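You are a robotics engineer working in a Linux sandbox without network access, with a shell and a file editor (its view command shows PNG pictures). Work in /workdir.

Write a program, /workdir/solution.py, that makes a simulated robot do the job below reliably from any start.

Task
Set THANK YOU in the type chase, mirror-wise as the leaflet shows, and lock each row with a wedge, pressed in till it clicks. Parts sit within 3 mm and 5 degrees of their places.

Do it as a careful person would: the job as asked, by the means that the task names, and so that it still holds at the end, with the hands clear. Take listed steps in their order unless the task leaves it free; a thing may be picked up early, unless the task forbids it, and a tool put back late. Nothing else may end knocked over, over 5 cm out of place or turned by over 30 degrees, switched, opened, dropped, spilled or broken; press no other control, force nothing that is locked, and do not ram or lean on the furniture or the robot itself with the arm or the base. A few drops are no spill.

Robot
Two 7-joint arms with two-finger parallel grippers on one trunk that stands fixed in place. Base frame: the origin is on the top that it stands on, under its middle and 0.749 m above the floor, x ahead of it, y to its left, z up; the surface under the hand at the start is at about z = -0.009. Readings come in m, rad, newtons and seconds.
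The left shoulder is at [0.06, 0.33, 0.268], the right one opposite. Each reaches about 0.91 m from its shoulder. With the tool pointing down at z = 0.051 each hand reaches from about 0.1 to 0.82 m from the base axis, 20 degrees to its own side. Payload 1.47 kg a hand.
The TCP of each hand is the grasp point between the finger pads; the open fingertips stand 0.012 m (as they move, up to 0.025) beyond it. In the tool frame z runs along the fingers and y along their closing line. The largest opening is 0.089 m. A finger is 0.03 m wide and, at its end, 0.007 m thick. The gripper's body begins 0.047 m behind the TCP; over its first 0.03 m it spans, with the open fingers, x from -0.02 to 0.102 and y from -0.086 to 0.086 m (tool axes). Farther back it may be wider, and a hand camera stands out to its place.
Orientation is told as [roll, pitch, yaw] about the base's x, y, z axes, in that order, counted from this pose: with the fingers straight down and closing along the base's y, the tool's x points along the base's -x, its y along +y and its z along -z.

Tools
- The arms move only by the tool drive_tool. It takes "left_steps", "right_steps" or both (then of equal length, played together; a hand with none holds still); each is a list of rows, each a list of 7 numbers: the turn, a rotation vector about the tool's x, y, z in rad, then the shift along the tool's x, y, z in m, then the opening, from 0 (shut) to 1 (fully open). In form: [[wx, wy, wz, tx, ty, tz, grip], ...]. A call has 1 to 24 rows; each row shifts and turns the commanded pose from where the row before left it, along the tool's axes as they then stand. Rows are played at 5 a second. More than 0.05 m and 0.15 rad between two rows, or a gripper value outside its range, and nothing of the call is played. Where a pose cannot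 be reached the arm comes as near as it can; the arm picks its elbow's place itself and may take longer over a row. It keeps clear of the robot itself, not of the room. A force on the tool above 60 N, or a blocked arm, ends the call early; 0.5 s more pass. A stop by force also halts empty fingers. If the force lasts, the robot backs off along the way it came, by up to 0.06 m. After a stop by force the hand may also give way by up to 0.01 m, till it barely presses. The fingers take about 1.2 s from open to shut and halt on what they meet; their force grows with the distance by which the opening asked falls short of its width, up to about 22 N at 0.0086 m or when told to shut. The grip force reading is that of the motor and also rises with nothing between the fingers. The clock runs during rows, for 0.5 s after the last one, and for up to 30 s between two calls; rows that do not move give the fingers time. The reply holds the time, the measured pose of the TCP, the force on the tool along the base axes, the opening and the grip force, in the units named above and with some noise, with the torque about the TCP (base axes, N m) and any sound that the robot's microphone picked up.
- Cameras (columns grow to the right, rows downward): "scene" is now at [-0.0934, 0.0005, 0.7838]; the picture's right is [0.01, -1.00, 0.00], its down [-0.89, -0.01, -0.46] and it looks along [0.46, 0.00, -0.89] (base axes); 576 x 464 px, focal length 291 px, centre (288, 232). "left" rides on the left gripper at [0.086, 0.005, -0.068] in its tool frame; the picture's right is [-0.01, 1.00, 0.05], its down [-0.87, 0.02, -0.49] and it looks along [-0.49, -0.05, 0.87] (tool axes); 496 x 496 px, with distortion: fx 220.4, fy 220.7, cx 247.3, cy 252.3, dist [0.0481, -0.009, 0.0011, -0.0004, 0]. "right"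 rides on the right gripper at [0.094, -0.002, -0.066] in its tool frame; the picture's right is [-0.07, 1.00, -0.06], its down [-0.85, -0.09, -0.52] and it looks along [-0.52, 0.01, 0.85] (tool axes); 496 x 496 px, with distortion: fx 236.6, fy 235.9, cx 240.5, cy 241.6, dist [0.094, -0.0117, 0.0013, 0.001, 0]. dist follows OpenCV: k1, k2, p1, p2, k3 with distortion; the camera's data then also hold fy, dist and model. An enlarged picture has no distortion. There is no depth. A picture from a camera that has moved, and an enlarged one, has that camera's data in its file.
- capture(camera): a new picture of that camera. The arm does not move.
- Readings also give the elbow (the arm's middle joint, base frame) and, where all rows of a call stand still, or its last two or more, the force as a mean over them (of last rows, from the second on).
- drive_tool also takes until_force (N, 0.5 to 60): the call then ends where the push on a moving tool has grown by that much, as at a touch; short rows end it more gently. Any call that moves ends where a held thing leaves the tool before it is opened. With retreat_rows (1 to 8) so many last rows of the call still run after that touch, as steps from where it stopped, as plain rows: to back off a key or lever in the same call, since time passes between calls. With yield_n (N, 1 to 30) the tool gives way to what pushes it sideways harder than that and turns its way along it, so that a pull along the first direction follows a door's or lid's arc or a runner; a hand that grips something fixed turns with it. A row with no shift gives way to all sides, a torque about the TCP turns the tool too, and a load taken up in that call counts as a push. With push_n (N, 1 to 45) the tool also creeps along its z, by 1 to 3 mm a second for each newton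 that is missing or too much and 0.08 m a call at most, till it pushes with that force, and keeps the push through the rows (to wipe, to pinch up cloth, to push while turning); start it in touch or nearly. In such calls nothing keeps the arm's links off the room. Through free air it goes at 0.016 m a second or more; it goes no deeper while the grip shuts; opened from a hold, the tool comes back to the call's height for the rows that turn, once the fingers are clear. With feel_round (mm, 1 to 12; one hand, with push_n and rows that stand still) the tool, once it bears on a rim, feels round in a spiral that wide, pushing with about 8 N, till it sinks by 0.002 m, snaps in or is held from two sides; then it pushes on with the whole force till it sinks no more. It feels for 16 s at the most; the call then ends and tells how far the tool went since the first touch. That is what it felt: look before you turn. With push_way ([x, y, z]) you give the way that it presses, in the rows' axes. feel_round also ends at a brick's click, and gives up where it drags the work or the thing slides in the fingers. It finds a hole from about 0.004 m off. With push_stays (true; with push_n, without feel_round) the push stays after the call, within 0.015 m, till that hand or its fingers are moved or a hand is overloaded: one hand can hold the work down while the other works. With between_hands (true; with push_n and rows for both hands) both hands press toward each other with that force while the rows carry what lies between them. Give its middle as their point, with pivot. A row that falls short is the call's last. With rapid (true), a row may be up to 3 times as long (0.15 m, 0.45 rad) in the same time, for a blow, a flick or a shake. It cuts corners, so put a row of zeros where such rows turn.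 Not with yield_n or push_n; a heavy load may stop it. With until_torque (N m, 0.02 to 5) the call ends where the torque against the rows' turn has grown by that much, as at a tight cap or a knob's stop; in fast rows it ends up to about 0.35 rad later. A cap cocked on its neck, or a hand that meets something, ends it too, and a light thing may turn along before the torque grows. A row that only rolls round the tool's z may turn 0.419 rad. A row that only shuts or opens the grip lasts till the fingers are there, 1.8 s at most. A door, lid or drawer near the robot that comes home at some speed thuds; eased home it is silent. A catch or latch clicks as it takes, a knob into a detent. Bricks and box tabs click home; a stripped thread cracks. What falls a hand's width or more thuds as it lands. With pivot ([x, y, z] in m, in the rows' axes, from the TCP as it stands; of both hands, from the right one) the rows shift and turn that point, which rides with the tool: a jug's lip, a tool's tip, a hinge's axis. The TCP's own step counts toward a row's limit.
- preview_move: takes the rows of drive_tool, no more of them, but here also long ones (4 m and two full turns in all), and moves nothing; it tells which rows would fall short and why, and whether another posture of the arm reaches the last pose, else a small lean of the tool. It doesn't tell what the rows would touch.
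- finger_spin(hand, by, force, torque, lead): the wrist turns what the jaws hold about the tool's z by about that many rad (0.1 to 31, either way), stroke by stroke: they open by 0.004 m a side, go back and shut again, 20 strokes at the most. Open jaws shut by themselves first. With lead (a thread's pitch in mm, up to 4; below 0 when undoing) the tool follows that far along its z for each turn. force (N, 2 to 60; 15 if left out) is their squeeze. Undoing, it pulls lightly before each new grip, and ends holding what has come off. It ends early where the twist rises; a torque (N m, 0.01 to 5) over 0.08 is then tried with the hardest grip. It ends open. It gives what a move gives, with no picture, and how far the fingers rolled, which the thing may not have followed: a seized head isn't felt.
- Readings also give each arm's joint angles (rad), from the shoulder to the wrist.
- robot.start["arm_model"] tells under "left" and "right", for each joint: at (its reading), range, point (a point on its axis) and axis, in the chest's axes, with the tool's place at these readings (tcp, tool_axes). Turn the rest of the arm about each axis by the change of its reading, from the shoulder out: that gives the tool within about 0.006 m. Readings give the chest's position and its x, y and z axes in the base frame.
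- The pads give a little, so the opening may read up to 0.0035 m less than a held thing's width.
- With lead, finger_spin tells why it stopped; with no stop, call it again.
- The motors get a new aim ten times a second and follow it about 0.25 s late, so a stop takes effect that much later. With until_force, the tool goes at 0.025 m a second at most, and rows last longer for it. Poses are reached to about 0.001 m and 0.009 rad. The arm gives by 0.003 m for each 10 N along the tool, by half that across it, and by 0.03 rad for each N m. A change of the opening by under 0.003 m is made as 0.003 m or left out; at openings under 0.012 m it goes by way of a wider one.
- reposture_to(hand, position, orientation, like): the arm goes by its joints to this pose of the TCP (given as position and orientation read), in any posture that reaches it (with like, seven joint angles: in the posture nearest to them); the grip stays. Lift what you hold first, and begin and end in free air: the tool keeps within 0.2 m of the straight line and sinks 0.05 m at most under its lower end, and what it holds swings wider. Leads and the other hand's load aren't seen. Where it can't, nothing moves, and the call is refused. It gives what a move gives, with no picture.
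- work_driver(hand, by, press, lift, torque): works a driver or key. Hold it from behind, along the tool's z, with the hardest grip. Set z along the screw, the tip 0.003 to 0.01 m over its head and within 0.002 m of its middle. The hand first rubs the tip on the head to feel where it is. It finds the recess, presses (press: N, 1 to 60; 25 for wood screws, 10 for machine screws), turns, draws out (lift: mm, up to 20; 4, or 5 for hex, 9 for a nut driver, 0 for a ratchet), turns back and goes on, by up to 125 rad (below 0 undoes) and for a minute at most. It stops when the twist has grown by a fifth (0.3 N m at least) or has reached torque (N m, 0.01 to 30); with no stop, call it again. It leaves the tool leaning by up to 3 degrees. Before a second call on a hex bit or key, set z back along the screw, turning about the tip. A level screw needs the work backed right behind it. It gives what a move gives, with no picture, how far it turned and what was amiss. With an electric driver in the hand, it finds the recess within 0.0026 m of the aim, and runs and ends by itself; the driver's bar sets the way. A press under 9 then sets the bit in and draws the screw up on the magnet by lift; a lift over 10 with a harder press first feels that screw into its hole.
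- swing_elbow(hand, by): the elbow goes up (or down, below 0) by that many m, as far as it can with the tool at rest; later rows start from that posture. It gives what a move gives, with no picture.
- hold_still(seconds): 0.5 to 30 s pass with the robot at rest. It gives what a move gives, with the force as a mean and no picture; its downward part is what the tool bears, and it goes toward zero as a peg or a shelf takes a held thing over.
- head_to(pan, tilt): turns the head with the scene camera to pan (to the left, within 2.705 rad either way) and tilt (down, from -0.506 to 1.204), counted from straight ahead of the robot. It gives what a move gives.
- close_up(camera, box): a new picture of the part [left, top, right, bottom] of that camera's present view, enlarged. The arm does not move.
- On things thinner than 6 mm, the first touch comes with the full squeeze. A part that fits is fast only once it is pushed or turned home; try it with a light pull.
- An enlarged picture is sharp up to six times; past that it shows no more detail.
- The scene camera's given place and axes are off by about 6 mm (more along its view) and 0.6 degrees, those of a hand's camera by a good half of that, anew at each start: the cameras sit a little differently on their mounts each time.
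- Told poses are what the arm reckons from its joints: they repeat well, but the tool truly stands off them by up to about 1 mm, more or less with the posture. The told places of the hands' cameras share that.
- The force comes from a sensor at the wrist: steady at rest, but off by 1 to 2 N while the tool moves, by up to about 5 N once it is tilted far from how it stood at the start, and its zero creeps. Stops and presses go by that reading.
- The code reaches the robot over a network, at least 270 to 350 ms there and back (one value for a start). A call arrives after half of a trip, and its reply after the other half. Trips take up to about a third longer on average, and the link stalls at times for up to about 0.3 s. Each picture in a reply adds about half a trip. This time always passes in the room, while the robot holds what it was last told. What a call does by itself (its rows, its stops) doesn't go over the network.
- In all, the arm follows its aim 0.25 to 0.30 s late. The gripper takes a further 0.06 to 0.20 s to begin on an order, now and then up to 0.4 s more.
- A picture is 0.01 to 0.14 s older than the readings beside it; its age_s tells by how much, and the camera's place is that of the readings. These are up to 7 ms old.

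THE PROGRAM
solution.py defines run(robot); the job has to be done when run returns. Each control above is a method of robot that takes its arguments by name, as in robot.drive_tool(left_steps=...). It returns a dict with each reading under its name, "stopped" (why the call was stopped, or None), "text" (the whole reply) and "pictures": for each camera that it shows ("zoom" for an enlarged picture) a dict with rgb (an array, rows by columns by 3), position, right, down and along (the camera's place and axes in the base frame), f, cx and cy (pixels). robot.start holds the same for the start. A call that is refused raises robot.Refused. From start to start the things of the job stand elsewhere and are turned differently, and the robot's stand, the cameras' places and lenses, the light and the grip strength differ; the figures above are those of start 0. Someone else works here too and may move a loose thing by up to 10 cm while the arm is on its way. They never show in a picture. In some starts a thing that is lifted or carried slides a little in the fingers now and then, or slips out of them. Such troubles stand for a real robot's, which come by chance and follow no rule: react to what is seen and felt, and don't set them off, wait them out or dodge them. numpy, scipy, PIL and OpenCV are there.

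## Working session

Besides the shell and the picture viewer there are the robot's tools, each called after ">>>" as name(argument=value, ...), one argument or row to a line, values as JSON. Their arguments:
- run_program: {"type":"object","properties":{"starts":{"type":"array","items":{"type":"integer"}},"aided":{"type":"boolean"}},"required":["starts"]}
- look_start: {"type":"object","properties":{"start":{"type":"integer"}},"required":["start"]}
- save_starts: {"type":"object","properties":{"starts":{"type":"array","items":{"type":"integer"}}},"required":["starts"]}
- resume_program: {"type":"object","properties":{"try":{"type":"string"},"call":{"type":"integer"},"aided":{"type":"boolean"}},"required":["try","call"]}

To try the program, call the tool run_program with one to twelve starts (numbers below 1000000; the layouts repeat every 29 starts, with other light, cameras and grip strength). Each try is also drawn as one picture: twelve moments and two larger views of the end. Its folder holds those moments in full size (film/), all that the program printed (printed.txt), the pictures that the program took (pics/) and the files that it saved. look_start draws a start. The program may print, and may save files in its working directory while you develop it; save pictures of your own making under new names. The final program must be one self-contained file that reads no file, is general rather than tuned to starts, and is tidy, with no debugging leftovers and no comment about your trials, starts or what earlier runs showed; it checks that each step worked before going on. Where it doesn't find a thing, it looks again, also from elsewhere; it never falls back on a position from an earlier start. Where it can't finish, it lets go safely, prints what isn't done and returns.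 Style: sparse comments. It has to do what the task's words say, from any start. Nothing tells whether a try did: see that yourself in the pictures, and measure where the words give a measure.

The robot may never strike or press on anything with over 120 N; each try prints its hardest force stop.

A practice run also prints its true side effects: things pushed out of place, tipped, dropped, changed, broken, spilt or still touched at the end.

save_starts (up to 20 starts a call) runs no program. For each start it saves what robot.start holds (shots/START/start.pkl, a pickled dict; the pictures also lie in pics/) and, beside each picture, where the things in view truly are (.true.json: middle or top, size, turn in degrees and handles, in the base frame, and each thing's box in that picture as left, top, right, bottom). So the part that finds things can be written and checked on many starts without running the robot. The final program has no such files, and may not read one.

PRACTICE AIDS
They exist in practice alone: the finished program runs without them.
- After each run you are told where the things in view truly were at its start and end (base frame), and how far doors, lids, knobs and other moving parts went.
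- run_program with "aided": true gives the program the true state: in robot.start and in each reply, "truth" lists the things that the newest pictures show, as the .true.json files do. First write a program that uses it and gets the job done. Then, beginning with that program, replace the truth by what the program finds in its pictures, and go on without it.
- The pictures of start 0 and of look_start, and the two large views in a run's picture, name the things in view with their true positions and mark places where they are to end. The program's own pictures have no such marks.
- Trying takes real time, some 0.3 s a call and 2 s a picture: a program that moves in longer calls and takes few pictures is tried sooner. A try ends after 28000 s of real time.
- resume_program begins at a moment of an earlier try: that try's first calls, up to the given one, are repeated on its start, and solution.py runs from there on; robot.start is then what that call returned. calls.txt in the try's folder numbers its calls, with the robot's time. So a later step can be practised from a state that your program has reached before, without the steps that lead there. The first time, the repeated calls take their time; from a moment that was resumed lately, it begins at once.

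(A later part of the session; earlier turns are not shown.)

```bash
cd /workdir && cat src/f_room.py src/g_plan.py
```

```text
# ---------------------------------------------------------------- what is known of the room

BOARD = 0.008  # thickness of the type boards
LEAFLET = np.array([0.42, 0.153, 0.265])  # a card that leans back from the middle of its foot
BASKET = np.array([0.25, 0.33, 0.092])
SHELF = 0.65  # the underside of the wall shelf
POST = rod((0, 0, 0), (-0.05, 0, 0.75), 0.052, 16)
HALF_TURN = Pose(R=rot(EZ * np.pi))


def upper_face(pose):
    axis = np.abs(pose.R[2]).argmax()
    return np.eye(3)[axis] * np.sign(pose.R[2, axis])


def face_up(face):
    return next(R for R in FACES if R[2] @ face > 0.9)


def tilt_of(pose):
    return np.arccos(min(1, np.abs(pose.R[2]).max()))


def upright(pose):
    return upper_face(pose)[2] > 0


def levelled(pose):
    return pose.moved(turn=swing(pose.R @ upper_face(pose), EZ)) if tilt_of(pose) < 0.08 else pose


def corner_gap(a, b):
    return np.where(np.minimum(a, b) > 0, np.hypot(a, b), np.maximum(a, b))


class Part:
    def __init__(self, kind, scale, pose):
        self.kind, self.shape, self.pose = kind, shape_of(kind, scale), pose
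        self.sure = False  # a hand's camera has shown what it is and which way up it lies
        self.examined = self.lost = False
        self.carries = 0
        self.seat = None  # its pose in the chase once it is set

    @property
    def box(self):
        return Box(self.pose, self.shape.half)

    def extent(self, direction):
        return np.abs(direction) @ self.shape.half


class Place:
    def __init__(self, row, index):
        self.row, self.index, self.kind = row, index, [*ROWS[row], WEDGE][index]
        self.part, self.clicked, self.clicks_before = None, False, 0

    def seat(self, scale):
        """Rows run from the right end of their slot; the wedge goes in at the left end."""
        left, right, middle = SLOTS[self.row]
        before = sum(WIDTH[letter] + 0.2 for letter in ROWS[self.row][:self.index])
        x = left + 0.4 + WIDTH[WEDGE] / 2 if self.kind == WEDGE else right - before - WIDTH[self.kind] / 2
        return Pose(np.array([x, middle, -SLOT_DEPTH]) * scale * MM + shape_of(self.kind, scale).half * EZ)

    def vacate(self):
        self.part.seat = None
        self.part, self.clicked = None, False

    @property
    def done(self):
        return self.part is not None and (self.kind != WEDGE or self.clicked)

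    def __str__(self):
        return f"the {self.kind} of {ROWS[self.row]}"


class Room:
    def __init__(self):
        self.scale, self.table = 1.0, -0.005
        self.chase = self.leaflet = self.basket = self.wall = None
        self.doubt = 0.02
        self.parts, self.flat_spots = [], []

    @property
    def loose(self):
        return [part for part in self.parts if part.seat is None]

    def move_chase(self, pose):
        self.chase = pose
        for part in self.parts:
            if part.seat is not None:
                part.pose = pose * part.seat

    def frame_boxes(self):
        """The bars of the chase round its slots."""
        x, y, half = CHASE[0] / 2, CHASE[1] / 2, SLOT_WIDTH / 2
        (_, _, upper), (_, _, lower) = SLOTS
        bars = [(-x, x, upper + half, y), (-x, x, lower + half, upper - half), (-x, x, -y, lower - half)]
        for left, right, middle in SLOTS:
            bars += [(-x, left, middle - half, middle + half), (right, x, middle - half, middle + half)]
        size = self.scale * MM / 2
        return [Box(self.chase * Pose(np.array([a + b, c + d, -CHASE[2]]) * size),
                    np.array([b - a, d - c, CHASE[2] - 1]) * size) for a, b, c, d in bars]

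    def ledges(self):
        """The free parts of the frame on either side of the short slot."""
        return [self.chase(np.array([x, -38, 0]) * self.scale * MM) for x in (-80, 80)]

    def find_large_things(self, view, wood):
        card = np.array([(-0.5, 1, 1), (-0.5, 0, 0), (0.5, 0, 0), (0.5, 1, 1)]) * LEAFLET
        ahead = Pose((0.48, 0, self.table), rot(-EZ * np.pi / 2))
        lines = itertools.pairwise(card / (1, 3, 3))
        self.leaflet = fit_outline(view, wood, lines, ahead, (0.36, 0.18), 0.48) or self.leaflet
        if self.leaflet is None:
            return
        wood = np.where(covered(view, self.leaflet(card), 3), 1, wood)
        lines = [((-0.18, 0, 0), (0, 0, 0)), ((0, 0, 0), (0, 0.27, 0)), ((0, 0.295, 0.085), (-0.1, 0.295, 0.085))]
        if corner := fit_outline(view, wood, lines, self.leaflet * Pose((-0.37, -0.21, 0)), (0.18, 0.048), 0.096):
            self.basket = Box(corner * Pose(BASKET / (-2, 2, 2) + (0.004, -0.012, 0)), BASKET / 2)
        beside = Pose((0.2, -0.7, self.table), self.leaflet.R)
        self.wall = fit_outline(view, wood, [(0.4 * EY, -0.4 * EY)], beside, (0.24, 0), 0.096) or self.wall

    def open_ground(self, top):
        """Where a view shows the work top rather than a wall or one of the large things."""
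        uv = np.dstack(np.indices(top.valid.shape)[::-1])[2::4, 2::4]
        free = np.all([self.wide_gaps(top.ground(uv, self.table + z)) > -self.doubt for z in (0.01, 0.05, 0.09)], 0)
        return top.valid & (cv2.resize(np.uint8(free), top.valid.shape[::-1], interpolation=cv2.INTER_NEAREST) > 0)

    def find_flat_spots(self, top, hidden):
        ground, pixel = top.ground(np.dstack(np.indices(hidden.shape)[::-1]), self.table), top.pixel(EZ * self.table)
        busy = np.linalg.norm(cv2.GaussianBlur(top.edges(1.0), (0, 0), 1.5), axis=-1)
        busy += hidden | ~top.valid | (self.wide_gaps(ground) < 0.05)
        busy = cv2.GaussianBlur(cv2.dilate(busy, disc(0.032 / pixel)), (0, 0), 4)
        handy = (np.abs(ground[..., 0] - 0.32) < 0.2) & (np.abs(ground[..., 1]) < 0.36)
        self.flat_spots = [ground[v, u] for u, v in peaks_of((1 - busy) * handy, 0.04 / pixel, 0.6)[:12]]

    def wide_gaps(self, points):
        """Clearance from the walls, the shelf and the large things, whose places are known only roughly."""
        gaps = [max([0.55] + [part.pose.p[1] + 0.13 for part in self.parts]) - points[..., 1]]
        if self.leaflet is not None:
            (x, y, z), (w, d, h) = np.moveaxis(self.leaflet.local(points), -1, 0), LEAFLET
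            gaps += [corner_gap(np.maximum((z * d - y * h) / np.hypot(d, h), z - h), np.abs(x) - w / 2),
                     0.2 - y, corner_gap(-0.14 - y, SHELF + self.doubt - points[..., 2])]
        if self.basket is not None:
            gaps.append(self.basket.distance(points))
        if self.wall is not None:
            gaps.append(-self.wall.local(points)[..., 0] - 0.01)
        return np.min(gaps, axis=0) - self.doubt

    def wide_gap(self, balls):
        return (self.wide_gaps(balls[:, :3]) - balls[:, 3]).min()

    def part_gap(self, balls, skip=()):
        return min([(part.box.distance(balls[:, :3]) - balls[:, 3]).min() for part in self.parts if part not in skip],
                   default=1.0)

    def chase_gap(self, balls):
        if self.chase is None:
            return 1.0
        return (chase_box(self.chase, self.scale).distance(balls[:, :3]) - balls[:, 3]).min()

    def floor_gap(self, balls):
        return min(self.chase_gap(balls), (balls[:, 2] - balls[:, 3]).min() - self.table - BOARD)


# ---------------------------------------------------------------- planning

HOVER = 0.06
OWN_GAP = 0.014  # the robot refuses to come closer to itself
EXTRA_MOVE = 3.0  # the cost of putting a part down and taking it anew

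Reach = collections.namedtuple("Reach", "cost hover q")
Pick = collections.namedtuple("Pick", "cost arm grasp opening reach in_row")
Move = collections.namedtuple("Move", "cost part pick rest reach place")


def tight(clearance, wanted):
    return 3 * max(0, 1 - clearance / wanted) ** 2


def cheapest(options, enough=0.0):
    best = None
    for option in filter(None, options):
        if best is None or option.cost < best.cost:
            best = option
        if best.cost <= enough:
            break
    return best


def grasp_at(part, tip, back, closing):
    """The tool's pose in the part's axes, with the middle of the fingertips at tip."""
    R = np.column_stack([np.cross(closing, -back), closing, -back])
    return Pose(tip + back * fingertip(2 * part.extent(closing)), R)


def setting_grasps(part):
    """By the ends, high enough to clear the frame, with no finger beside the neighbour."""
    tip = np.array([min(0, part.extent(EX) - FINGER - MM), 0,
                    (SLOT_DEPTH * part.shape.scale + 2.3) * MM - part.extent(EZ)])
    return [grasp_at(part, tip, EZ, closing) for closing in (EY, -EY)]


def turning_grasps(part, up):
    """Leaning so that the fingers clear both the face it lies on and the one it is to stand on."""
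    clear = (1.5 if part.kind == WEDGE else 2.2) * MM
    for new_up, (lean, cost), side in itertools.product((EX, -EX) if up[2] else (EZ,),
                                                        ((1.05, 0), (0.93, 0.6), (0.8, 1.5), (0.6, 2.0)), (1, -1)):
        tip = sum(a * (clear + FINGER * k - part.extent(a)) for a, k in ((up, np.sin(lean)), (new_up, np.cos(lean))))
        yield cost, grasp_at(part, tip, up * np.cos(lean) + new_up * np.sin(lean), side * np.cross(up, new_up)), new_up


def carrying_grasps(part, up):
    """Upright or leaning, over the middle or, to keep off something close by, over one end."""
    pad = np.array(lattice(np.arange(-15, 16, 2), [0], np.arange(-15, 0, 2), 0))[:, :3] * MM
    for along, lean, aside, depth in itertools.product([s * np.roll(up, k) for k in (1, 2) for s in (1, -1)],
                                                       (0, 0.26, 0.52, 0.79), (0, 0.008, 0.016, 0.022),
                                                       (0.016, 0.01, 0.005)):
        low = max(2.5 * MM - part.extent(up), part.extent(up) - depth - 0.01 * lean)
        corner = up * low + along * (FINGER * (1 - lean / 0.79) + aside)
        back = up * np.cos(lean) + along * np.sin(lean)
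        tip = corner + FINGER * (up * np.sin(lean) - along * np.cos(lean))
        for side in (1, -1):
            grasp = grasp_at(part, tip, back, side * np.cross(up, along))
            if (np.abs(tip + pad @ grasp.R.T) < part.shape.half - 1.5 * MM * np.abs(up)).all(1).mean() > 0.13:
                yield lean + 50 * aside + 0.008 / depth - 0.5, grasp, up


def finger_overlap(part, grasp):
    """How far the part reaches in between the fingers."""
    return fingertip(2 * part.extent(grasp.R[:, 1])) - Box(grasp.inv(), part.shape.half).corners()[:, 2].min()


def under_fingers(tool, opening):
    """Where something may lie that has stopped the fingers on their way down."""
    lowest = min((tool((x, 0, fingertip(opening))) for x in (-FINGER, FINGER)), key=lambda point: point[2])
    middle = Pose(lowest, rot(EZ * np.arctan2(-tool.R[0, 1], tool.R[1, 1])))
    return [Box(middle * Pose((0, side * (opening / 2 + 0.004), -0.01)), (0.04, 0.005, 0.0102)) for side in (1, -1)]


def way_out(tool, pose):
    """The direction in which the tool leaves a part, scaled to a unit rise."""
    way = pose.R @ upper_face(pose) - tool.R[:, 2]
    return way / max(way[2], 0.5)


class Planner:
    def __init__(self, arms, room):
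        self.arms, self.room = arms, room
        self.failures, self.felt = [], []
        self.parking = {}
        for name, arm in arms.items():
            pose = Pose((0.32, 0.38 * SIDE[name], 0.25), rot(EZ * np.pi) @ DOWN)
            self.parking[name] = Reach(0, pose, next(arm.postures(pose))[1])

    def arm_gaps(self, arm, q, opening, other_q=None):
        """The arm's clearance from the robot itself and from the room."""
        other = self.arms[OTHER[arm.name]]
        fixed = np.vstack([POST, *other.balls(self.parking[other.name].q if other_q is None else other_q, OPEN)])
        upper, forearm, hand = arm.balls(q, opening)
        moving = np.vstack([forearm, hand])
        return min(gap(hand, upper), gap(moving, fixed)), self.room.wide_gap(moving)

    def posture(self, arm, tool, hover, opening):
        best = None
        for awkward, q in arm.postures(tool):
            if best is not None and best.cost <= awkward:
                break
            above = arm.solve(hover, q)
            if above is None:
                continue
            own, wide = np.min([self.arm_gaps(arm, angles, opening) for angles in (q, above)], axis=0)
            if own > OWN_GAP and wide > 0:
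                spare = np.minimum(q - arm.limits[:, 0], arm.limits[:, 1] - q).min()
                cost = awkward + tight(own - OWN_GAP, 0.015) / 2 + tight(wide, 0.02) + tight(spare, 0.25)
                best = cheapest([best, Reach(cost, hover, above)])
                if best.cost < 0.5:
                    break
        if best is None:
            return None
        failed = sum(who is arm and alike(pose, hover, 0.012, 0.15) for who, pose in self.failures)
        return best._replace(cost=best.cost + 1.5 * failed)

    def reach(self, arm, part, pose, grasp, opening, in_row=False):
        """What it costs to bring the open fingers round a part that lies at a pose."""
        tool, room = pose * grasp, self.room
        way = way_out(tool, pose)
        fingers, hand = placed(tool, finger_balls(round(opening, 3))), placed(tool, arm.hand_balls(opening))
        if room.floor_gap(hand) < 2 * MM or fingers[:, 2].min() < pose.p[2] - part.extent(pose.R[2]) + MM:
            return None
        swept = np.vstack([balls + np.r_[way * rise, 0] for balls in (fingers, hand) for rise in (0, 0.012)]
                          + [placed(tool, finger_balls(round(2 * part.extent(grasp.R[:, 1]), 3)))])
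        skip = [p for p in room.parts if p is part or in_row and p.seat is not None]
        near = min(room.part_gap(swept, skip), 3 * room.chase_gap(swept), room.floor_gap(hand))
        if near < 0.5 * MM or room.wide_gap(swept) < 0:
            return None
        reach = self.posture(arm, tool, tool.moved(way * HOVER), opening)
        felt = sum(any(box.distance(fingers[:, :3]).min() < 0 for box in boxes) for boxes in self.felt)
        return reach and reach._replace(cost=reach.cost + tight(near, 4 * MM) + 4 * felt)

    def pick(self, arm, part, pose, grasp, cost=0.0, in_row=False):
        for play, extra in ((0.011, 0), (0.006, 0.8)):
            opening = 2 * part.extent(grasp.R[:, 1]) + play
            if reach := self.reach(arm, part, pose, grasp, opening, in_row):
                far = np.linalg.norm(pose.p - arm.points[0])
                travel = 0.04 * np.abs(reach.q - arm.q).max() + 0.5 * far + 50 * max(0, far - 0.66)
                return Pick(cost + extra + reach.cost + travel, arm, grasp, opening, reach, in_row)
        return None

    def settings(self, part, place):
        """The ways to hold a part at its place, as (arm, grasp, its pose there, reach)."""
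        seat = self.room.chase * place.seat(self.room.scale)
        return [(arm, turn * grasp, seat * turn, reach)
                for arm in self.arms.values() for grasp in setting_grasps(part)
                if (reach := self.reach(arm, part, seat, grasp, 2 * part.extent(EY) + 0.006, in_row=True))
                for turn in (Pose(), HALF_TURN)[:1 + (part.kind in EITHER_WAY)]]

    def direct(self, part, pose, place, settings):
        return cheapest(Move(pick.cost + reach.cost + 0.06 * np.abs(reach.q - pick.reach.q).max(),
                             part, pick, rest, reach, place)
                        for arm, grasp, rest, reach in settings
                        if (pick := self.pick(arm, part, pose, grasp, in_row=alike(pose, rest, 0.012, 0.3))))

    def picks(self, part, pose, grasps):
        """Each arm's best few picks, each with the face that is to be up afterwards."""
        found, grasps = [], sorted(grasps(part, upper_face(pose)), key=lambda g: g[0])
        for arm in self.arms.values():
            own = []
            for cost, grasp, up in grasps:
                if len(own) == 4 and own[-1][0].cost < cost + 0.5:
                    break
                if pick := self.pick(arm, part, pose, grasp, cost):
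                    own = sorted(own + [(pick, up)], key=lambda p: p[0].cost)[:4]
            found += own
        return sorted(found, key=lambda p: p[0].cost)

    def spots(self, part, away):
        spots = [(0.0, p) for p in self.room.ledges()] + [(0.8, p + EZ * BOARD / 2) for p in self.room.flat_spots]
        for cost, point in spots:
            if away and np.linalg.norm(point - part.pose.p) < 0.06:
                continue
            free = self.room.part_gap(np.r_[point + EZ * 0.008, np.linalg.norm(part.shape.half)][None], [part])
            if free > MM:
                yield (2 - cost if away else cost) + tight(free, 0.006) / 3, point

    def put_downs(self, part, picks, onward, away=False):
        for spot_cost, point in sorted(self.spots(part, away), key=lambda s: s[0]):
            moves = []
            for yaw, (pick, up) in itertools.product(ANGLES[::6], picks):
                rest = Pose(point + EZ * part.extent(up), rot(EZ * (yaw + self.room.chase.yaw)) @ face_up(up))
                if reach := self.reach(pick.arm, part, rest, pick.grasp, pick.opening):
                    cost = pick.cost + reach.cost + spot_cost + 0.06 * np.abs(reach.q - pick.reach.q).max()
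                    moves.append(Move(cost, part, pick, rest, reach, None))
            best = None
            for move in sorted(moves, key=lambda m: m.cost):
                if best is not None and best.cost < move.cost + 0.6:
                    break
                if (further := onward(move.rest)) is not None:
                    best = cheapest([best, move._replace(cost=move.cost + further)])
            yield best

    def transfer(self, part, grasps, onward, away=False):
        picks = self.picks(part, part.pose, grasps)
        return cheapest(self.put_downs(part, picks, onward, away), picks[0][0].cost + 1.6) if picks else None

    def next_move(self, part, place):
        """Sets the part, or turns it up, or carries it to where that can be done, or clears a neighbour away."""
        seat = self.room.chase * place.seat(self.room.scale)
        needed = np.column_stack([Box(seat, part.shape.half * (0.6, 0.6, 1)).corners(), np.full(8, 0.014)])
        settings = self.settings(part, place)
        skip = [p for p in self.room.parts if p is part or p.seat is not None]
        if not settings or self.room.part_gap(needed, skip) < 0:
            return self.clearing(seat.p, part)

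        def onward(pose):
            if upright(pose):
                best = self.direct(part, pose, place, settings)
            else:
                best = cheapest(pick for pick, _ in self.picks(part, pose, turning_grasps))
            return best and best.cost

        move = None
        if upright(part.pose):
            move = self.direct(part, part.pose, place, settings)
        elif tilt_of(part.pose) < 0.05:
            move = self.transfer(part, turning_grasps, onward)
        if move is None or move.cost > EXTRA_MOVE:
            carry = self.transfer(part, carrying_grasps, onward)
            move = cheapest([move, carry and carry._replace(cost=carry.cost + EXTRA_MOVE - 1 + 2 * part.carries)])
        return move or self.clearing(part.pose.p, part)

    def clearing(self, point, spared):
        for part in sorted(self.room.loose, key=lambda p: np.linalg.norm(p.pose.p - point)):
            if part is not spared and np.linalg.norm(part.pose.p - point) < 0.08:
                if move := self.transfer(part, carrying_grasps, lambda pose: 0.0, away=True):
                    return move
        raise Trouble(f"no way was found to bring the {spared.kind} to its place")

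    def viewpoint(self, arms, point, distance, eyes=()):
        """An arm and a reach that put its camera on a point, from another side than the given eyes."""
        options = []
        for arm, yaw, lean, farther in itertools.product(arms, ANGLES[::4], (0, 0.3, -0.3), (0, 0.05)):
            R = rot(EZ * yaw) @ DOWN @ rot(-EY * lean)
            camera = Pose(R=R) * arm.mount
            tool = Pose(point - camera((0, 0, distance + farther)), R)
            side = unit(-camera.R[:2, 2])
            repeat = sum(max(0, 0.4 + side @ unit((eye - point)[:2])) ** 2 for eye in eyes)
            travel = 0.05 * (3 - np.trace(arm.pose.R.T @ R)) + 0.3 * arm.parked
            travel += 2 * np.linalg.norm(point - arm.points[0])
            options.append((repeat + travel + abs(lean) + 10 * farther, arm, tool))
        best, owner = None, None
        for cost, arm, tool in sorted(options, key=lambda o: o[0]):
            if best is not None and best.cost < cost + 0.1:
                break
            reach = self.posture(arm, tool, tool, arm.width)
            if reach and (best is None or reach.cost + cost < best.cost):
                best, owner = reach._replace(cost=reach.cost + cost), arm
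        if best is None:
            raise Unreachable("no hand can look there")
        return owner, best

    def path_gap(self, arm, q):
        """The least clearance in a posture, as a share of what is wanted on the way."""
        tool, room = arm.forward(q)[0], self.room
        own, wide = self.arm_gaps(arm, q, arm.width, self.arms[OTHER[arm.name]].q)
        low = placed(tool, np.vstack([finger_balls(round(arm.width, 3))[::4], arm.hand_balls(arm.width)]))
        if arm.part is not None:
            load = np.column_stack([Box(tool * arm.grasp.inv(), arm.part.shape.half).corners(), np.zeros(8)])
            low, wide = np.vstack([low, load]), min(wide, room.wide_gap(load))
        return min((own - OWN_GAP + 0.004) / 0.012, (wide + room.doubt / 2) / (0.02 + room.doubt / 2),
                   min(room.part_gap(low, [arm.part]), room.floor_gap(low)) / 0.012)

    def route(self, arm, reach):
        """Stations through which the arm gets to a reach by its joints without meeting anything."""
        def lifted(pose, q, rise):
            return arm.solve(pose.moved(EZ * rise), q)

        def tucked(q):
            return np.array([q[0] + q[2], -0.6, 0, 2.65, 0, 1.09, q[6]])

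        @functools.cache
        def leg(a, b):
            count = int(np.abs(np.subtract(a, b) * (1, 1, 1, 1, 0.7, 0.7, 0.3)).max() / 0.05) + 3
            clear = np.inf
            for q in np.linspace(a, b, count)[1:-1]:
                if (clear := min(clear, self.path_gap(arm, q))) <= least:
                    break
            return clear

        routes = [[]]
        for rise in (0.04, 0.11):
            first, last = lifted(arm.pose, arm.q, rise), lifted(reach.hover, reach.q, rise)
            routes += [[last], [first], [first, last]]
        halfway = (arm.q + reach.q) / 2
        between = Pose((arm.pose.p + reach.hover.p) / 2, arm.forward(halfway)[0].R)
        routes += [[lifted(between.moved(EX * x), halfway, 0.03)] for x in (0, 0.08, -0.08, 0.16, -0.16)]
        routes.append([lifted(arm.pose, arm.q, 0.23 - arm.pose.p[2])])
        middle = tucked(halfway)
        routes += [[middle], [first, middle, last], [tucked(arm.q), tucked(reach.q)],
                   [first, tucked(arm.q), tucked(reach.q), last]]
        scatter = np.random.default_rng(0).normal(size=(60, 7)) * (0.25, 0.25, 0.1, 0.35, 0.3, 0.3, 0.5)
        routes += [[np.clip(q, *(arm.limits + (0.1, -0.1)).T)] for q in np.linspace(arm.q, reach.q, 60) + scatter]
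        wanted = min(1, 0.9 * self.path_gap(arm, arm.q), 0.9 * self.path_gap(arm, reach.q)) - 0.05
        best, least = None, min(0, wanted - 0.2)
        for stations in routes:
            if all(q is not None for q in stations):
                clear = min(leg(tuple(a), tuple(b)) for a, b in itertools.pairwise([arm.q, *stations, reach.q]))
                if clear > least:
                    best, least = stations, clear
                if best is not None and least >= wanted:
                    break
        if best is None:
            raise Trouble(f"no free way was found for the {arm.name} arm")
        return [Reach(0, arm.forward(q)[0], q) for q in best] + [reach]
```

```bash
cd /workdir && cat src/h_scout.py; cat build.sh dev/log.py dev/main.py ed.py nn.sh; ls dev
```

```text
# ---------------------------------------------------------------- looking about

BEHIND_ARMS = [(0.19, -0.34), (0.19, 0.34)]  # where the head camera does not see the top
ALL_OVER = BEHIND_ARMS + [(x, y) for x in (0.2, 0.4) for y in (-0.11, 0.11)] + [(0.42, -0.36), (0.4, 0.3)]
HALF_TURNS = [Pose(R=rot(axis * np.pi)) for axis in (EX, EY, EZ)]


def evidence(shape, pose, views, covers):
    """A score that favours the guess that explains more edges, and the support. Views may be a little off."""
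    fits = [refine(shape, pose, [view], 1.8 * MM, NUDGED, covers) for view in views]
    score = sum(len(view.trace(shape, fit, covers)[0]) * (support - 0.5) for view, (fit, support) in zip(views, fits))
    return score, np.mean([support for _, support in fits])


def robot_white(view):
    return colour_at(view, [(0.06, 0.33 * side, z) for side in (1, -1) for z in np.linspace(0.15, 0.3, 12)])


def hand_eye(views, fits, scale, height, free_scale):
    """The camera's error on its mount and the size of the chase that bring all sightings of it to agree."""
    def misfit(x):
        error, chase = Pose(x[:3], rot(x[3:6])), Pose((*x[6:8], height), rot(EZ * x[8]))
        out = [x[:3] / 0.004, x[3:6] / 0.008, [x[9] / (0.03 if free_scale else 1e-5)]]
        for view, fit in zip(views, fits):
            seen = view.pose.inv() * fit
            seen = view.pose * error * Pose(seen.p * (1 + x[9]), seen.R)
            out += [(seen.p - chase.p) / (0.4 * MM), rotvec(seen.R @ chase.R.T) / 0.003]
        return np.concatenate(out)

    x = np.r_[np.zeros(6), fits[-1].p[:2], fits[-1].yaw, 0]
    for loss in ("soft_l1", "cauchy"):
        x = least_squares(misfit, x, loss=loss, f_scale=1.5, x_scale=0.01).x
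    note("hand_eye", x[:6] * 1e3, scale * (1 + x[9]) * 204, x[6:8] * 1e3, height * 1e3, "\n", misfit(x)[7:].reshape(-1, 6))  #D
    if (np.abs(misfit(x)[7:]).reshape(-1, 6).max(1) > 5).sum() > 1:
        raise Trouble("the sightings of the chase do not agree")
    return Pose(x[:3], rot(x[3:6])), Pose((*x[6:8], height), rot(EZ * x[8])), scale * (1 + x[9])


class Scout(Body):
    """Moves the arms about and keeps what is known of the room up to date."""

    def __init__(self, robot):
        super().__init__(robot)
        self.room = Room()
        self.planner = Planner(self.arms, self.room)
        self.scene_error = Pose()
        self.suspects, self.dismissed = [], []
        self.attempt = None
        self.chase_lost = False
        self.pictured = self.robot_balls()
        self.map_room([view_of(robot.start["pictures"]["scene"], Pose())])

    def travel(self, arm, reach):
        self.attempt = (arm, reach.hover)
        if not alike(arm.pose, reach.hover, 0.002, 0.02):
            for station in self.planner.route(arm, reach):
                self.swing_to(arm, station.hover, station.q)
                if np.abs(arm.q - station.q).max() > 0.2: note("posture differs", station.q, arm.q)  #D

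    def park(self, *arms):
        for arm in sorted(arms, key=lambda a: SIDE[a.name] * a.pose.p[1]):
            if not arm.parked:
                self.travel(arm, self.planner.parking[arm.name])
                arm.parked = True

    def go(self, arm, reach):
        self.park(self.arms[OTHER[arm.name]])
        self.travel(arm, reach)

    def visit(self, point, distance, radius, views=(), arms=None):
        """Takes a hand's camera to a point and gives that arm and its view."""
        bumps = self.bumps
        for _ in range(4):
            arm, reach = self.planner.viewpoint(arms or self.arms.values(), point, distance, [v.pose.p for v in views])
            try:
                self.go(arm, reach)
                return arm, self.look(arm, point, radius)
            except Trouble:
                self.planner.failures += [self.attempt] * 3
                if self.bumps > bumps:
                    raise
        raise Unreachable("no hand could get there to look")

    def scene_views(self):
        self.park(*self.arms.values())
        self.call("head_to", pan=0.0, tilt=1.05)
        lens, self.pictured = self.call("capture", camera="scene")["pictures"]["scene"], self.robot_balls()
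        views = [view_of(lens, Pose())]
        for xs, ys in itertools.product(((0.04, 0.3), (0.29, 0.6)), ((-0.5, -0.19), (-0.2, 0.12), (0.11, 0.42))):
            corners = np.array([(x, y, 0) for x in xs for y in ys])
            views.append(self.close_up("scene", lens, camera_pose(lens), corners, Pose()))
        for view in views:
            view.pose = self.scene_error * view.pose
        return views

    def robot_balls(self):
        return np.vstack([POST[:3]] + [b for arm in self.arms.values() for b in arm.balls(arm.q, arm.width)])

    def behind_robot(self, view, margin):
        hidden = np.zeros(view.valid.shape, np.uint8)
        for ball in self.pictured:
            if view.pose.local(ball[:3])[2] > 0.22:
                centre = view.project(ball[:3]).astype(int).tolist()
                cv2.circle(hidden, centre, int((ball[3] + margin) / view.pixel(ball[:3])), 1, -1)
        return hidden > 0

    def map_room(self, views):
        wide, top = views[0], overhead(views, MAP_LOW, MAP_HIGH, self.room.table, 0.0015)
        self.room.find_large_things(wide, woodiness(wide, robot_white(wide), self.behind_robot(wide, 0.02)))
        self.room.find_flat_spots(top, self.behind_robot(top, 0.03))
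        return top

    def align_scene(self, views, guess):
        """Corrects the head camera by where a hand has seen the chase."""
        room = self.room
        pose = guess
        for reach in (6 * MM, 2 * MM):
            pose, _ = refine(shape_of("chase", room.scale), pose, views[1:], reach, FLAT)
        if not alike(pose, room.chase, 0.05, 0.05):
            raise Trouble("the chase has been moved")
        error = room.chase * pose.inv()
        self.scene_error = error * self.scene_error
        for view in views:
            view.pose = error * view.pose
        room.table = room.chase.p[2] - CHASE[2] * room.scale * MM
        self.map_room(views)
        return room.chase

    def prepare(self):
        room = self.room
        self.scene_error, room.parts = Pose(), []
        views = self.scene_views()
        seen, scale, support = find_chase(self.map_room(views), robot_white(views[0]), 0.011, (0.93, 1, 1.07))
        note("chase", _ps(seen), scale * 204, support)  #D
        if support < 0.5:
            raise Trouble("the chase was not found")
        room.chase, room.scale = seen, scale
        arms = sorted(self.arms.values(), key=lambda a: np.linalg.norm(a.points[0] - seen.p))
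        self.fit_chase(self.visit(seen.p, 0.32, 0.16, arms=arms[:1])[1])
        seen = self.align_scene(views, seen)
        for arm in arms:
            self.calibrate(arm, free_scale=arm is arms[0])
        self.align_scene(views, seen)
        room.doubt = 0.006
        self.spot(views, WORK_LOW, WORK_HIGH, robot_white(views[0]))

    def calibrate(self, arm, free_scale):
        """Looks at the chase from all round and feels its height, to learn how the camera really sits."""
        room, views, fits = self.room, [], []
        arm.mount_error = Pose()
        for distance, offset in ((0.27, (0.06, 0)), (0.18, (-0.04, 0)), (0.25, (-0.05, 0.04)), (0.18, (0.04, 0)),
                                 (0.2, (0, -0.04))):
            self.visit(room.chase((*offset, 0)), distance, None, views, [arm])
            views.append(self.look(arm, room.chase.p, 0.135))
            self.fit_chase(views[-1])
            fits.append(refine(shape_of("chase", room.scale), room.chase, views[-1:], 2 * MM)[0])
        floors = [(x, middle, -SLOT_DEPTH) for _, _, middle in SLOTS for x in range(-40, 41, 8)]
        arm.white = colour_at(views[-1], room.chase(np.array(floors) * MM))
        arm.mount_error, room.chase, room.scale = hand_eye(views, fits, room.scale, self.feel_chase(arm), free_scale)

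    def feel_chase(self, arm):
        room, opening = self.room, 0.025
        tools = [Pose(point + EZ * fingertip(opening), rot(EZ * yaw) @ DOWN)
                 for point in room.ledges() for yaw in ANGLES[::6]]
        reach = cheapest(reach._replace(cost=reach.cost + 0.2 * np.abs(reach.q - arm.q).max()) for tool in tools
                         if (reach := self.planner.posture(arm, tool, tool.moved(EZ * 0.04), opening)))
        if reach is None:
            return room.chase.p[2]
        self.grip(arm, opening)
        self.go(arm, reach)
        touched = self.touch(arm, reach.hover.moved(-EZ * 0.053), 3.0)
        height = arm.pose.p[2] - fingertip(opening)
        note("felt", height * 1e3, "seen", room.chase.p[2] * 1e3)  #D
        self.drive(arm, reach.hover)
        self.grip(arm, 0.07)
        if not touched or abs(height - room.chase.p[2]) > 0.012:
            raise Trouble("the chase was not felt where it was seen")
        return height

    def fit_chase(self, view):
        room = self.room
        shape, covers = shape_of("chase", room.scale), [part.box for part in room.parts]
        pose, support = refine(shape, room.chase, [view], 3 * MM, FLAT, covers)
        if support < 0.75:
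            top = overhead([view], room.chase.p[:2] - 0.17, room.chase.p[:2] + 0.17, room.chase.p[2], 0.0012)
            poses = [room.chase.moved(EZ * z, EZ * a) for z in (-0.008, 0, 0.008) for a in (-0.06, -0.03, 0, 0.03, 0.06)]
            guesses = [refine(shape, g, [view], 7 * MM, FLAT, covers)[0] for g in sweep(shape, top, poses, 0.036, 0.004)]
            pose, support = best_fit(shape, guesses + [pose], [view], freedom=FLAT, covers=covers)
        note("chase", _ps(pose), support)  #D
        self.chase_lost = support < 0.6
        if self.chase_lost:
            raise Trouble("the chase is not where it was")
        room.move_chase(pose)

    def missing(self):
        wanted = collections.Counter([*"".join(ROWS), *[WEDGE] * len(ROWS)])
        return list(wanted - collections.Counter(part.kind for part in self.room.parts))

    def covers(self, part=None):
        return [p.box for p in self.room.parts if p is not part] + self.room.frame_boxes()

    def refit(self, part, view):
        """Finds a part again near where it was. Tells whether it is there."""
        covers = [box for box in self.covers(part) if box.distance(part.pose.p) < 0.04]
        pose, support = refine(part.shape, part.pose, [view], covers=covers)
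        if support < 0.75 or not part.sure:
            turned = [part.pose.moved(turn=EZ * a) for a in (-0.2, -0.1, 0, 0.1, 0.2)]
            guesses = sweep(part.shape, view, turned, 0.014, 0.002, covers)
            guesses = [refine(part.shape, g, [view], 3.5 * MM, covers=covers)[0] for g in guesses]
            pose, support = best_fit(part.shape, guesses + [pose], [view], reach=2 * MM, covers=covers)
        note("  refit", part.kind, _ps(pose), support, "moved", (pose.p - part.pose.p) * 1e3)  #D
        if support < 0.6:
            return False
        part.pose = self.settled(part.shape, pose, (pose.p[2] + part.pose.p[2]) / 2, [view], covers)
        plain = part.examined or support > 0.74 and tilt_of(pose) < 0.1
        part.sure = part.kind != WEDGE and upright(pose) or part.sure and plain
        return True

    def settled(self, shape, pose, height, views, covers):
        """Pictures tell height poorly: a part that seems to lie flat on a known surface is taken to do so."""
        room, pose = self.room, levelled(pose)
        on_chase = room.chase_gap(np.r_[pose.p[:2], room.chase.p[2] - MM, 0][None]) < 0
        tops = [room.chase.p[2]] if on_chase else [room.table, room.table + BOARD]
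        rise = min((top + np.abs(pose.R[2]) @ shape.half for top in tops), key=lambda z: abs(z - height)) - pose.p[2]
        if tilt_of(pose) > 0.01 or abs(rise) > 5 * MM:
            return pose
        ray = np.mean([unit(view.pose.p - pose.p) for view in views], 0)
        return refine(shape, pose.moved(ray * rise / ray[2]), views, 1.5 * MM, SLIDING, covers)[0]

    def check_round(self, part, view):
        """Brings a part and the loose ones round it up to date."""
        part.lost = not self.refit(part, view)
        if part.lost:
            raise Trouble(f"the {part.kind} is not where it was")
        for other in self.room.loose:
            if other is not part and view.shows(view.project(other.box.corners())).mean() > 0.7:
                self.refit(other, view)

    def spot(self, views, low, high, white):
        """Adds the letters that the views of one standpoint show, and notes lumps that may be other parts."""
        room, z = self.room, self.room.table + BOARD / 2
        top = overhead(views, low, high, z + 0.02, 0.0007)
        allowed = room.open_ground(top)
        found = find_letters(top, allowed, z + 0.026, room.scale, views if len(views) == 1 else None)
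        for letter, pose in {letter: pose for _, letter, pose in sorted(found, key=lambda f: f[0])}.items():
            known = next((part for part in room.parts if part.kind == letter), None)
            note("  letter", letter, _ps(pose))  #D
            if known is None:
                room.parts.append(Part(letter, room.scale, levelled(pose)))
            elif known.seat is None and np.linalg.norm((known.pose.p - pose.p)[:2]) > 0.015:
                known.pose, known.sure = levelled(pose), False
        for part in room.parts:
            allowed &= ~covered(top, part.box.corners(), 4)
        on_chase = covered(top, chase_box(room.chase, room.scale).corners(), 4)
        points = [(point, 0) for point in lumps(top, allowed & ~on_chase, z + 0.009)[:14]]
        points += [(point, 0.1) for point in lumps(top, allowed & on_chase, z + 0.016)[:6]]
        for kind, (point, doubt) in itertools.product(self.missing()[-3:], points):
            pose, support = resting_fit(shape_of(kind, room.scale), top, point, FACES[1::2], [top],
                                        freedom=FREE * (1, 1, 0.05, 1, 1, 1))
            if support > 0.4:
                red, yellow = tint(top, pose, white)
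                brass = yellow > 0.4 and yellow - red > 0.26
                score = support + (0.12 if kind == WEDGE else -0.1) * brass - 0.15 * (yellow < 0.25) - doubt
                self.suspects.append((score, kind, pose))

    def follow_up(self, least):
        for score, kind, pose in sorted(self.suspects, key=lambda s: -s[0]):
            seen = self.dismissed + [part.pose.p for part in self.room.parts]
            if score > least and kind in self.missing() and all(np.hypot(*(p - pose.p)[:2]) > 0.022 for p in seen):
                note("  lump", kind, _ps(pose), score)  #D
                self.dismissed.append(pose.p)
                with contextlib.suppress(Unreachable):
                    self.examine(pose)

    def examine(self, guess):
        """Looks at a thing from three sides to tell whether it is a missing part, and which way up."""
        room, views, guesses = self.room, [], []
        covers = [box for box in self.covers() if box.distance(guess.p) < 0.05]
        shapes = [shape_of(kind, room.scale) for kind in self.missing()]

        def plausible(shape, pose):
            bottom = pose.p[2] - np.abs(pose.R[2]) @ shape.half - room.table
            return (np.linalg.norm((pose.p - guess.p)[:2]) < 0.03 and -0.004 < bottom < 0.036
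                    and room.part_gap(np.r_[pose.p, 0.004][None]) > 0)

        for _ in range(3):
            arm, view = self.visit(guess.p, 0.17, 0.05, views)
            views.append(view)
            top = overhead([view], guess.p[:2] - 0.05, guess.p[:2] + 0.05, guess.p[2], 0.0004)
            fits = [(shape, *resting_fit(shape, top, guess.p, [face], [view], covers))
                    for shape in shapes for face in FACES + [guess.R]]
            fits += [(shape_of(letter, room.scale), pose, support) for support, letter, pose
                     in find_letters(top, top.valid, guess.p[2] + 0.005, room.scale, [view]) if letter in self.missing()]
            fits = [(shape, pose) for shape, pose, support in fits
                    if support > 0.5 and plausible(shape, pose) and tint(view, pose, arm.white)[1] > 0.1]
            guesses += sorted(fits, key=lambda fit: evidence(*fit, [view], covers))[-3:]
            if not guesses:
                return

        def best_of(options):
            for reach in (4 * MM, 2 * MM):
                options = [(s, refine(s, pose, views, reach, covers=covers)[0]) for s, pose in options]
            note("   options", [(s.kind, *np.round(evidence(s, p, views, covers), 2).tolist()) for s, p in options])  #D
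            return max(((evidence(*fit, views, covers), *fit) for fit in options), key=lambda rated: rated[0])

        pose = best_of(guesses)[2]
        (_, support), shape, pose = best_of([(s, pose * turn) for s in shapes for turn in [Pose(), *HALF_TURNS]])
        note("  examined", shape.kind, _ps(pose), upper_face(pose), support, tint(view, pose, arm.white))  #D
        if support > 0.68 and plausible(shape, pose):
            part = Part(shape.kind, room.scale, self.settled(shape, pose, pose.p[2], views, covers))
            part.sure = part.examined = True
            room.parts.append(part)

    def survey(self):
        room, views = self.room, self.scene_views()
        top, white = self.map_room(views), robot_white(views[0])
        _, support = refine(shape_of("chase", room.scale), room.chase, [top], 4 * MM, SLIDING,
                            [part.box for part in room.parts])
        if support < 0.6 or self.chase_lost:
            pose, _, support = find_chase(top, white, room.chase.p[2], [room.scale])
            note("chase anew", _ps(pose), support)  #D
            if support < 0.35:
                raise Trouble("the chase was not found")
            room.move_chase(pose)
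        self.chase_lost, self.suspects, self.dismissed = False, [], []
        self.spot(views, WORK_LOW, WORK_HIGH, white)

    def scan(self, point, views=()):
        point = np.r_[point[:2], self.room.table + BOARD]
        arm, view = self.visit(point, 0.3, 0.15, views)
        self.spot([view], point[:2] - 0.14, point[:2] + 0.14, arm.white)
        return view

    def search(self, points, kinds, least):
        """Looks round each point from two sides till no part of these kinds is missing."""
        self.follow_up(0.8)
        for point in points:
            views = []
            with contextlib.suppress(Unreachable):
                while len(views) < 2 and set(kinds) & set(self.missing()):
                    views.append(self.scan(point, views))
                    self.follow_up(0.8)
        if set(kinds) & set(self.missing()):
            self.follow_up(least)
#!/bin/bash
cd /workdir; cat src/*.py > lib.py; cat lib.py "$@" > solution.py


import pickle as _pk, time as _time, traceback as _tb
np.set_printoptions(precision=2, suppress=True, linewidth=170)
_NOTES = []
def note(*a):
    _NOTES.append(f"[{len(_Rec.calls)}] " + " ".join(f"{x:.2f}" if isinstance(x, (float, np.floating)) else str(x) for x in a))
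def _ps(p):
    return "None" if p is None else f"{p.p*1e3} y{np.degrees(np.arctan2(-p.R[0,1],p.R[1,1])):.1f} t{np.degrees(np.arccos(np.clip(p.R[2,2],-1,1))):.1f}"
class _Rec:
    calls = []
    def __init__(s, robot): s._r = robot; s.start = robot.start; s.Refused = robot.Refused
    def __getattr__(s, name):
        def f(**k):
            try: r = getattr(s._r, name)(**k)
            except s.Refused as e:
                _Rec.calls.append((name, k, str(e))); note("REFUSED", name, e); raise
            _Rec.calls.append((name, k, r))
            std = ("left_", "right_", "clock", "chest", "head", "left joints", "right joints")
            extra = [l for l in r["text"].splitlines() if not l.startswith(std)] if "clock" in r else []
            extra = [l for l in extra if "as much as was asked" not in l and not l.startswith(("stops so far", "hardest press"))]
            if extra: note(name, r["clock"], " | ".join(extra)[:230])
            return r
        return f
def _dump(robot):
    _pk.dump((robot.start, _Rec.calls), open("calls.pkl", "wb"))
    open("notes.txt", "w").write("\n".join(_NOTES) + "\n")
_run = run
def run(robot):
    rec = _Rec(robot)
    try: _run(rec)
    except Exception:
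        note(_tb.format_exc()); print(_tb.format_exc()[-400:])
    print("calls", len(_Rec.calls), "cpu", round(_time.process_time()), "troubles", [n[:70] for n in _NOTES if "TROUBLE" in n][:6])
    _dump(robot)
def sub(f,a,b,n=1):
    import glob
    p=glob.glob(f'/workdir/src/{f}*.py')[0];s=open(p).read()
    assert s.count(a)>=1,('missing',a[:60]);assert n==0 or s.count(a)==n,('count',s.count(a),a[:60])
    open(p,'w').write(s.replace(a,b))
def between(f,a,b,new):
    import glob
    p=glob.glob(f'/workdir/src/{f}*.py')[0];s=open(p).read()
    i=s.index(a);j=s.index(b,i+1) if b else len(s)
    open(p,'w').write(s[:i]+new+s[j:])
#!/bin/bash
# nn.sh RUN from to [pattern]
awk -v a=$2 -v b=$3 '/^\[[0-9]+\]/{n=substr($1,2)+0; if(n>=a&&n<=b)print}' /workdir/runs/$1/notes.txt | grep -v "stops so far: [0-9]*, the hardest at [0-9]* N$" | grep "${4:-.}" | cut -c1-${W:-200} | uniq -f1
exp1.py
exp2.py
log.py
main.py
probe.py
```

```bash
cd /workdir && cat dev/exp2.py; cat pr.py fin.py
```

```text
def run(robot):
    rec=_Rec(robot)
    for pan,tilt in ((0,0.1),(1.1,0.3),(-1.1,0.3),(2.4,.3),(-2.4,.3)):
        rec.head_to(pan=pan,tilt=tilt);rec.capture(camera='scene')
    _dump(robot)
import pickle,glob,re,sys,numpy as np
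for f in sorted(sum([glob.glob(f'/workdir/runs/{r}*/calls.pkl') for r in sys.argv[1:]],[])):
    st,c=pickle.load(open(f,'rb'));o=''
    for i,(n,k,r) in enumerate(c):
        if isinstance(r,dict) and (r.get('heard') or k.get('until_force')==55) :
            o+=f" [{i+1}] {k.get('until_force') or k.get('push_n')} {r.get('heard')} {re.findall(r'stopped in row (\d+) .(.)',r['text'])} {re.findall(r'hardest press[^\d]*([\d.]+)',r['text'])}"
    print(f.split('/')[3],o.replace("'",""))
import pickle,numpy as np,sys,glob
sys.path.insert(0,'/workdir')
from devlib import *
for d in sys.argv[1:]:
    st,calls=pickle.load(open(d+'/calls.pkl','rb'))
    ch=[t for t in st['truth'] if t['name']=='type chase'][0]; sc=max(ch['size'])/0.204
    out=[];last={}
    for i,(n,k,r) in enumerate(calls):
        if n!='close_up' or not r.get('truth'): continue
        c=[t for t in r['truth'] if t['name']=='type chase']
        if not c: continue
        C=Pose(np.array(c[0]['centre'])+EZ*.008*sc,rot(EZ*np.radians(c[0]['yaw'])))
        for row in (0,1):
            for idx in range(len(ROWS[row])+1):
                pl=Place(row,idx);seat=pl.seat(sc).p
                for t in r['truth']:
                    if t['name']==('locking wedge' if pl.kind==WEDGE else f'letter {pl.kind.lower()} block'):
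                        o=(C.local(t['centre'])-seat)*1e3
                        if np.abs(o).max()<7: last.setdefault((row,pl.kind),[]).append(o)
    print(d[-7:],' '.join(f"{k[1][0]}{v[0][0]:+.1f}>{v[-1][0]:+.1f},{v[-1][2]:+.0f}" for k,v in last.items()))
```

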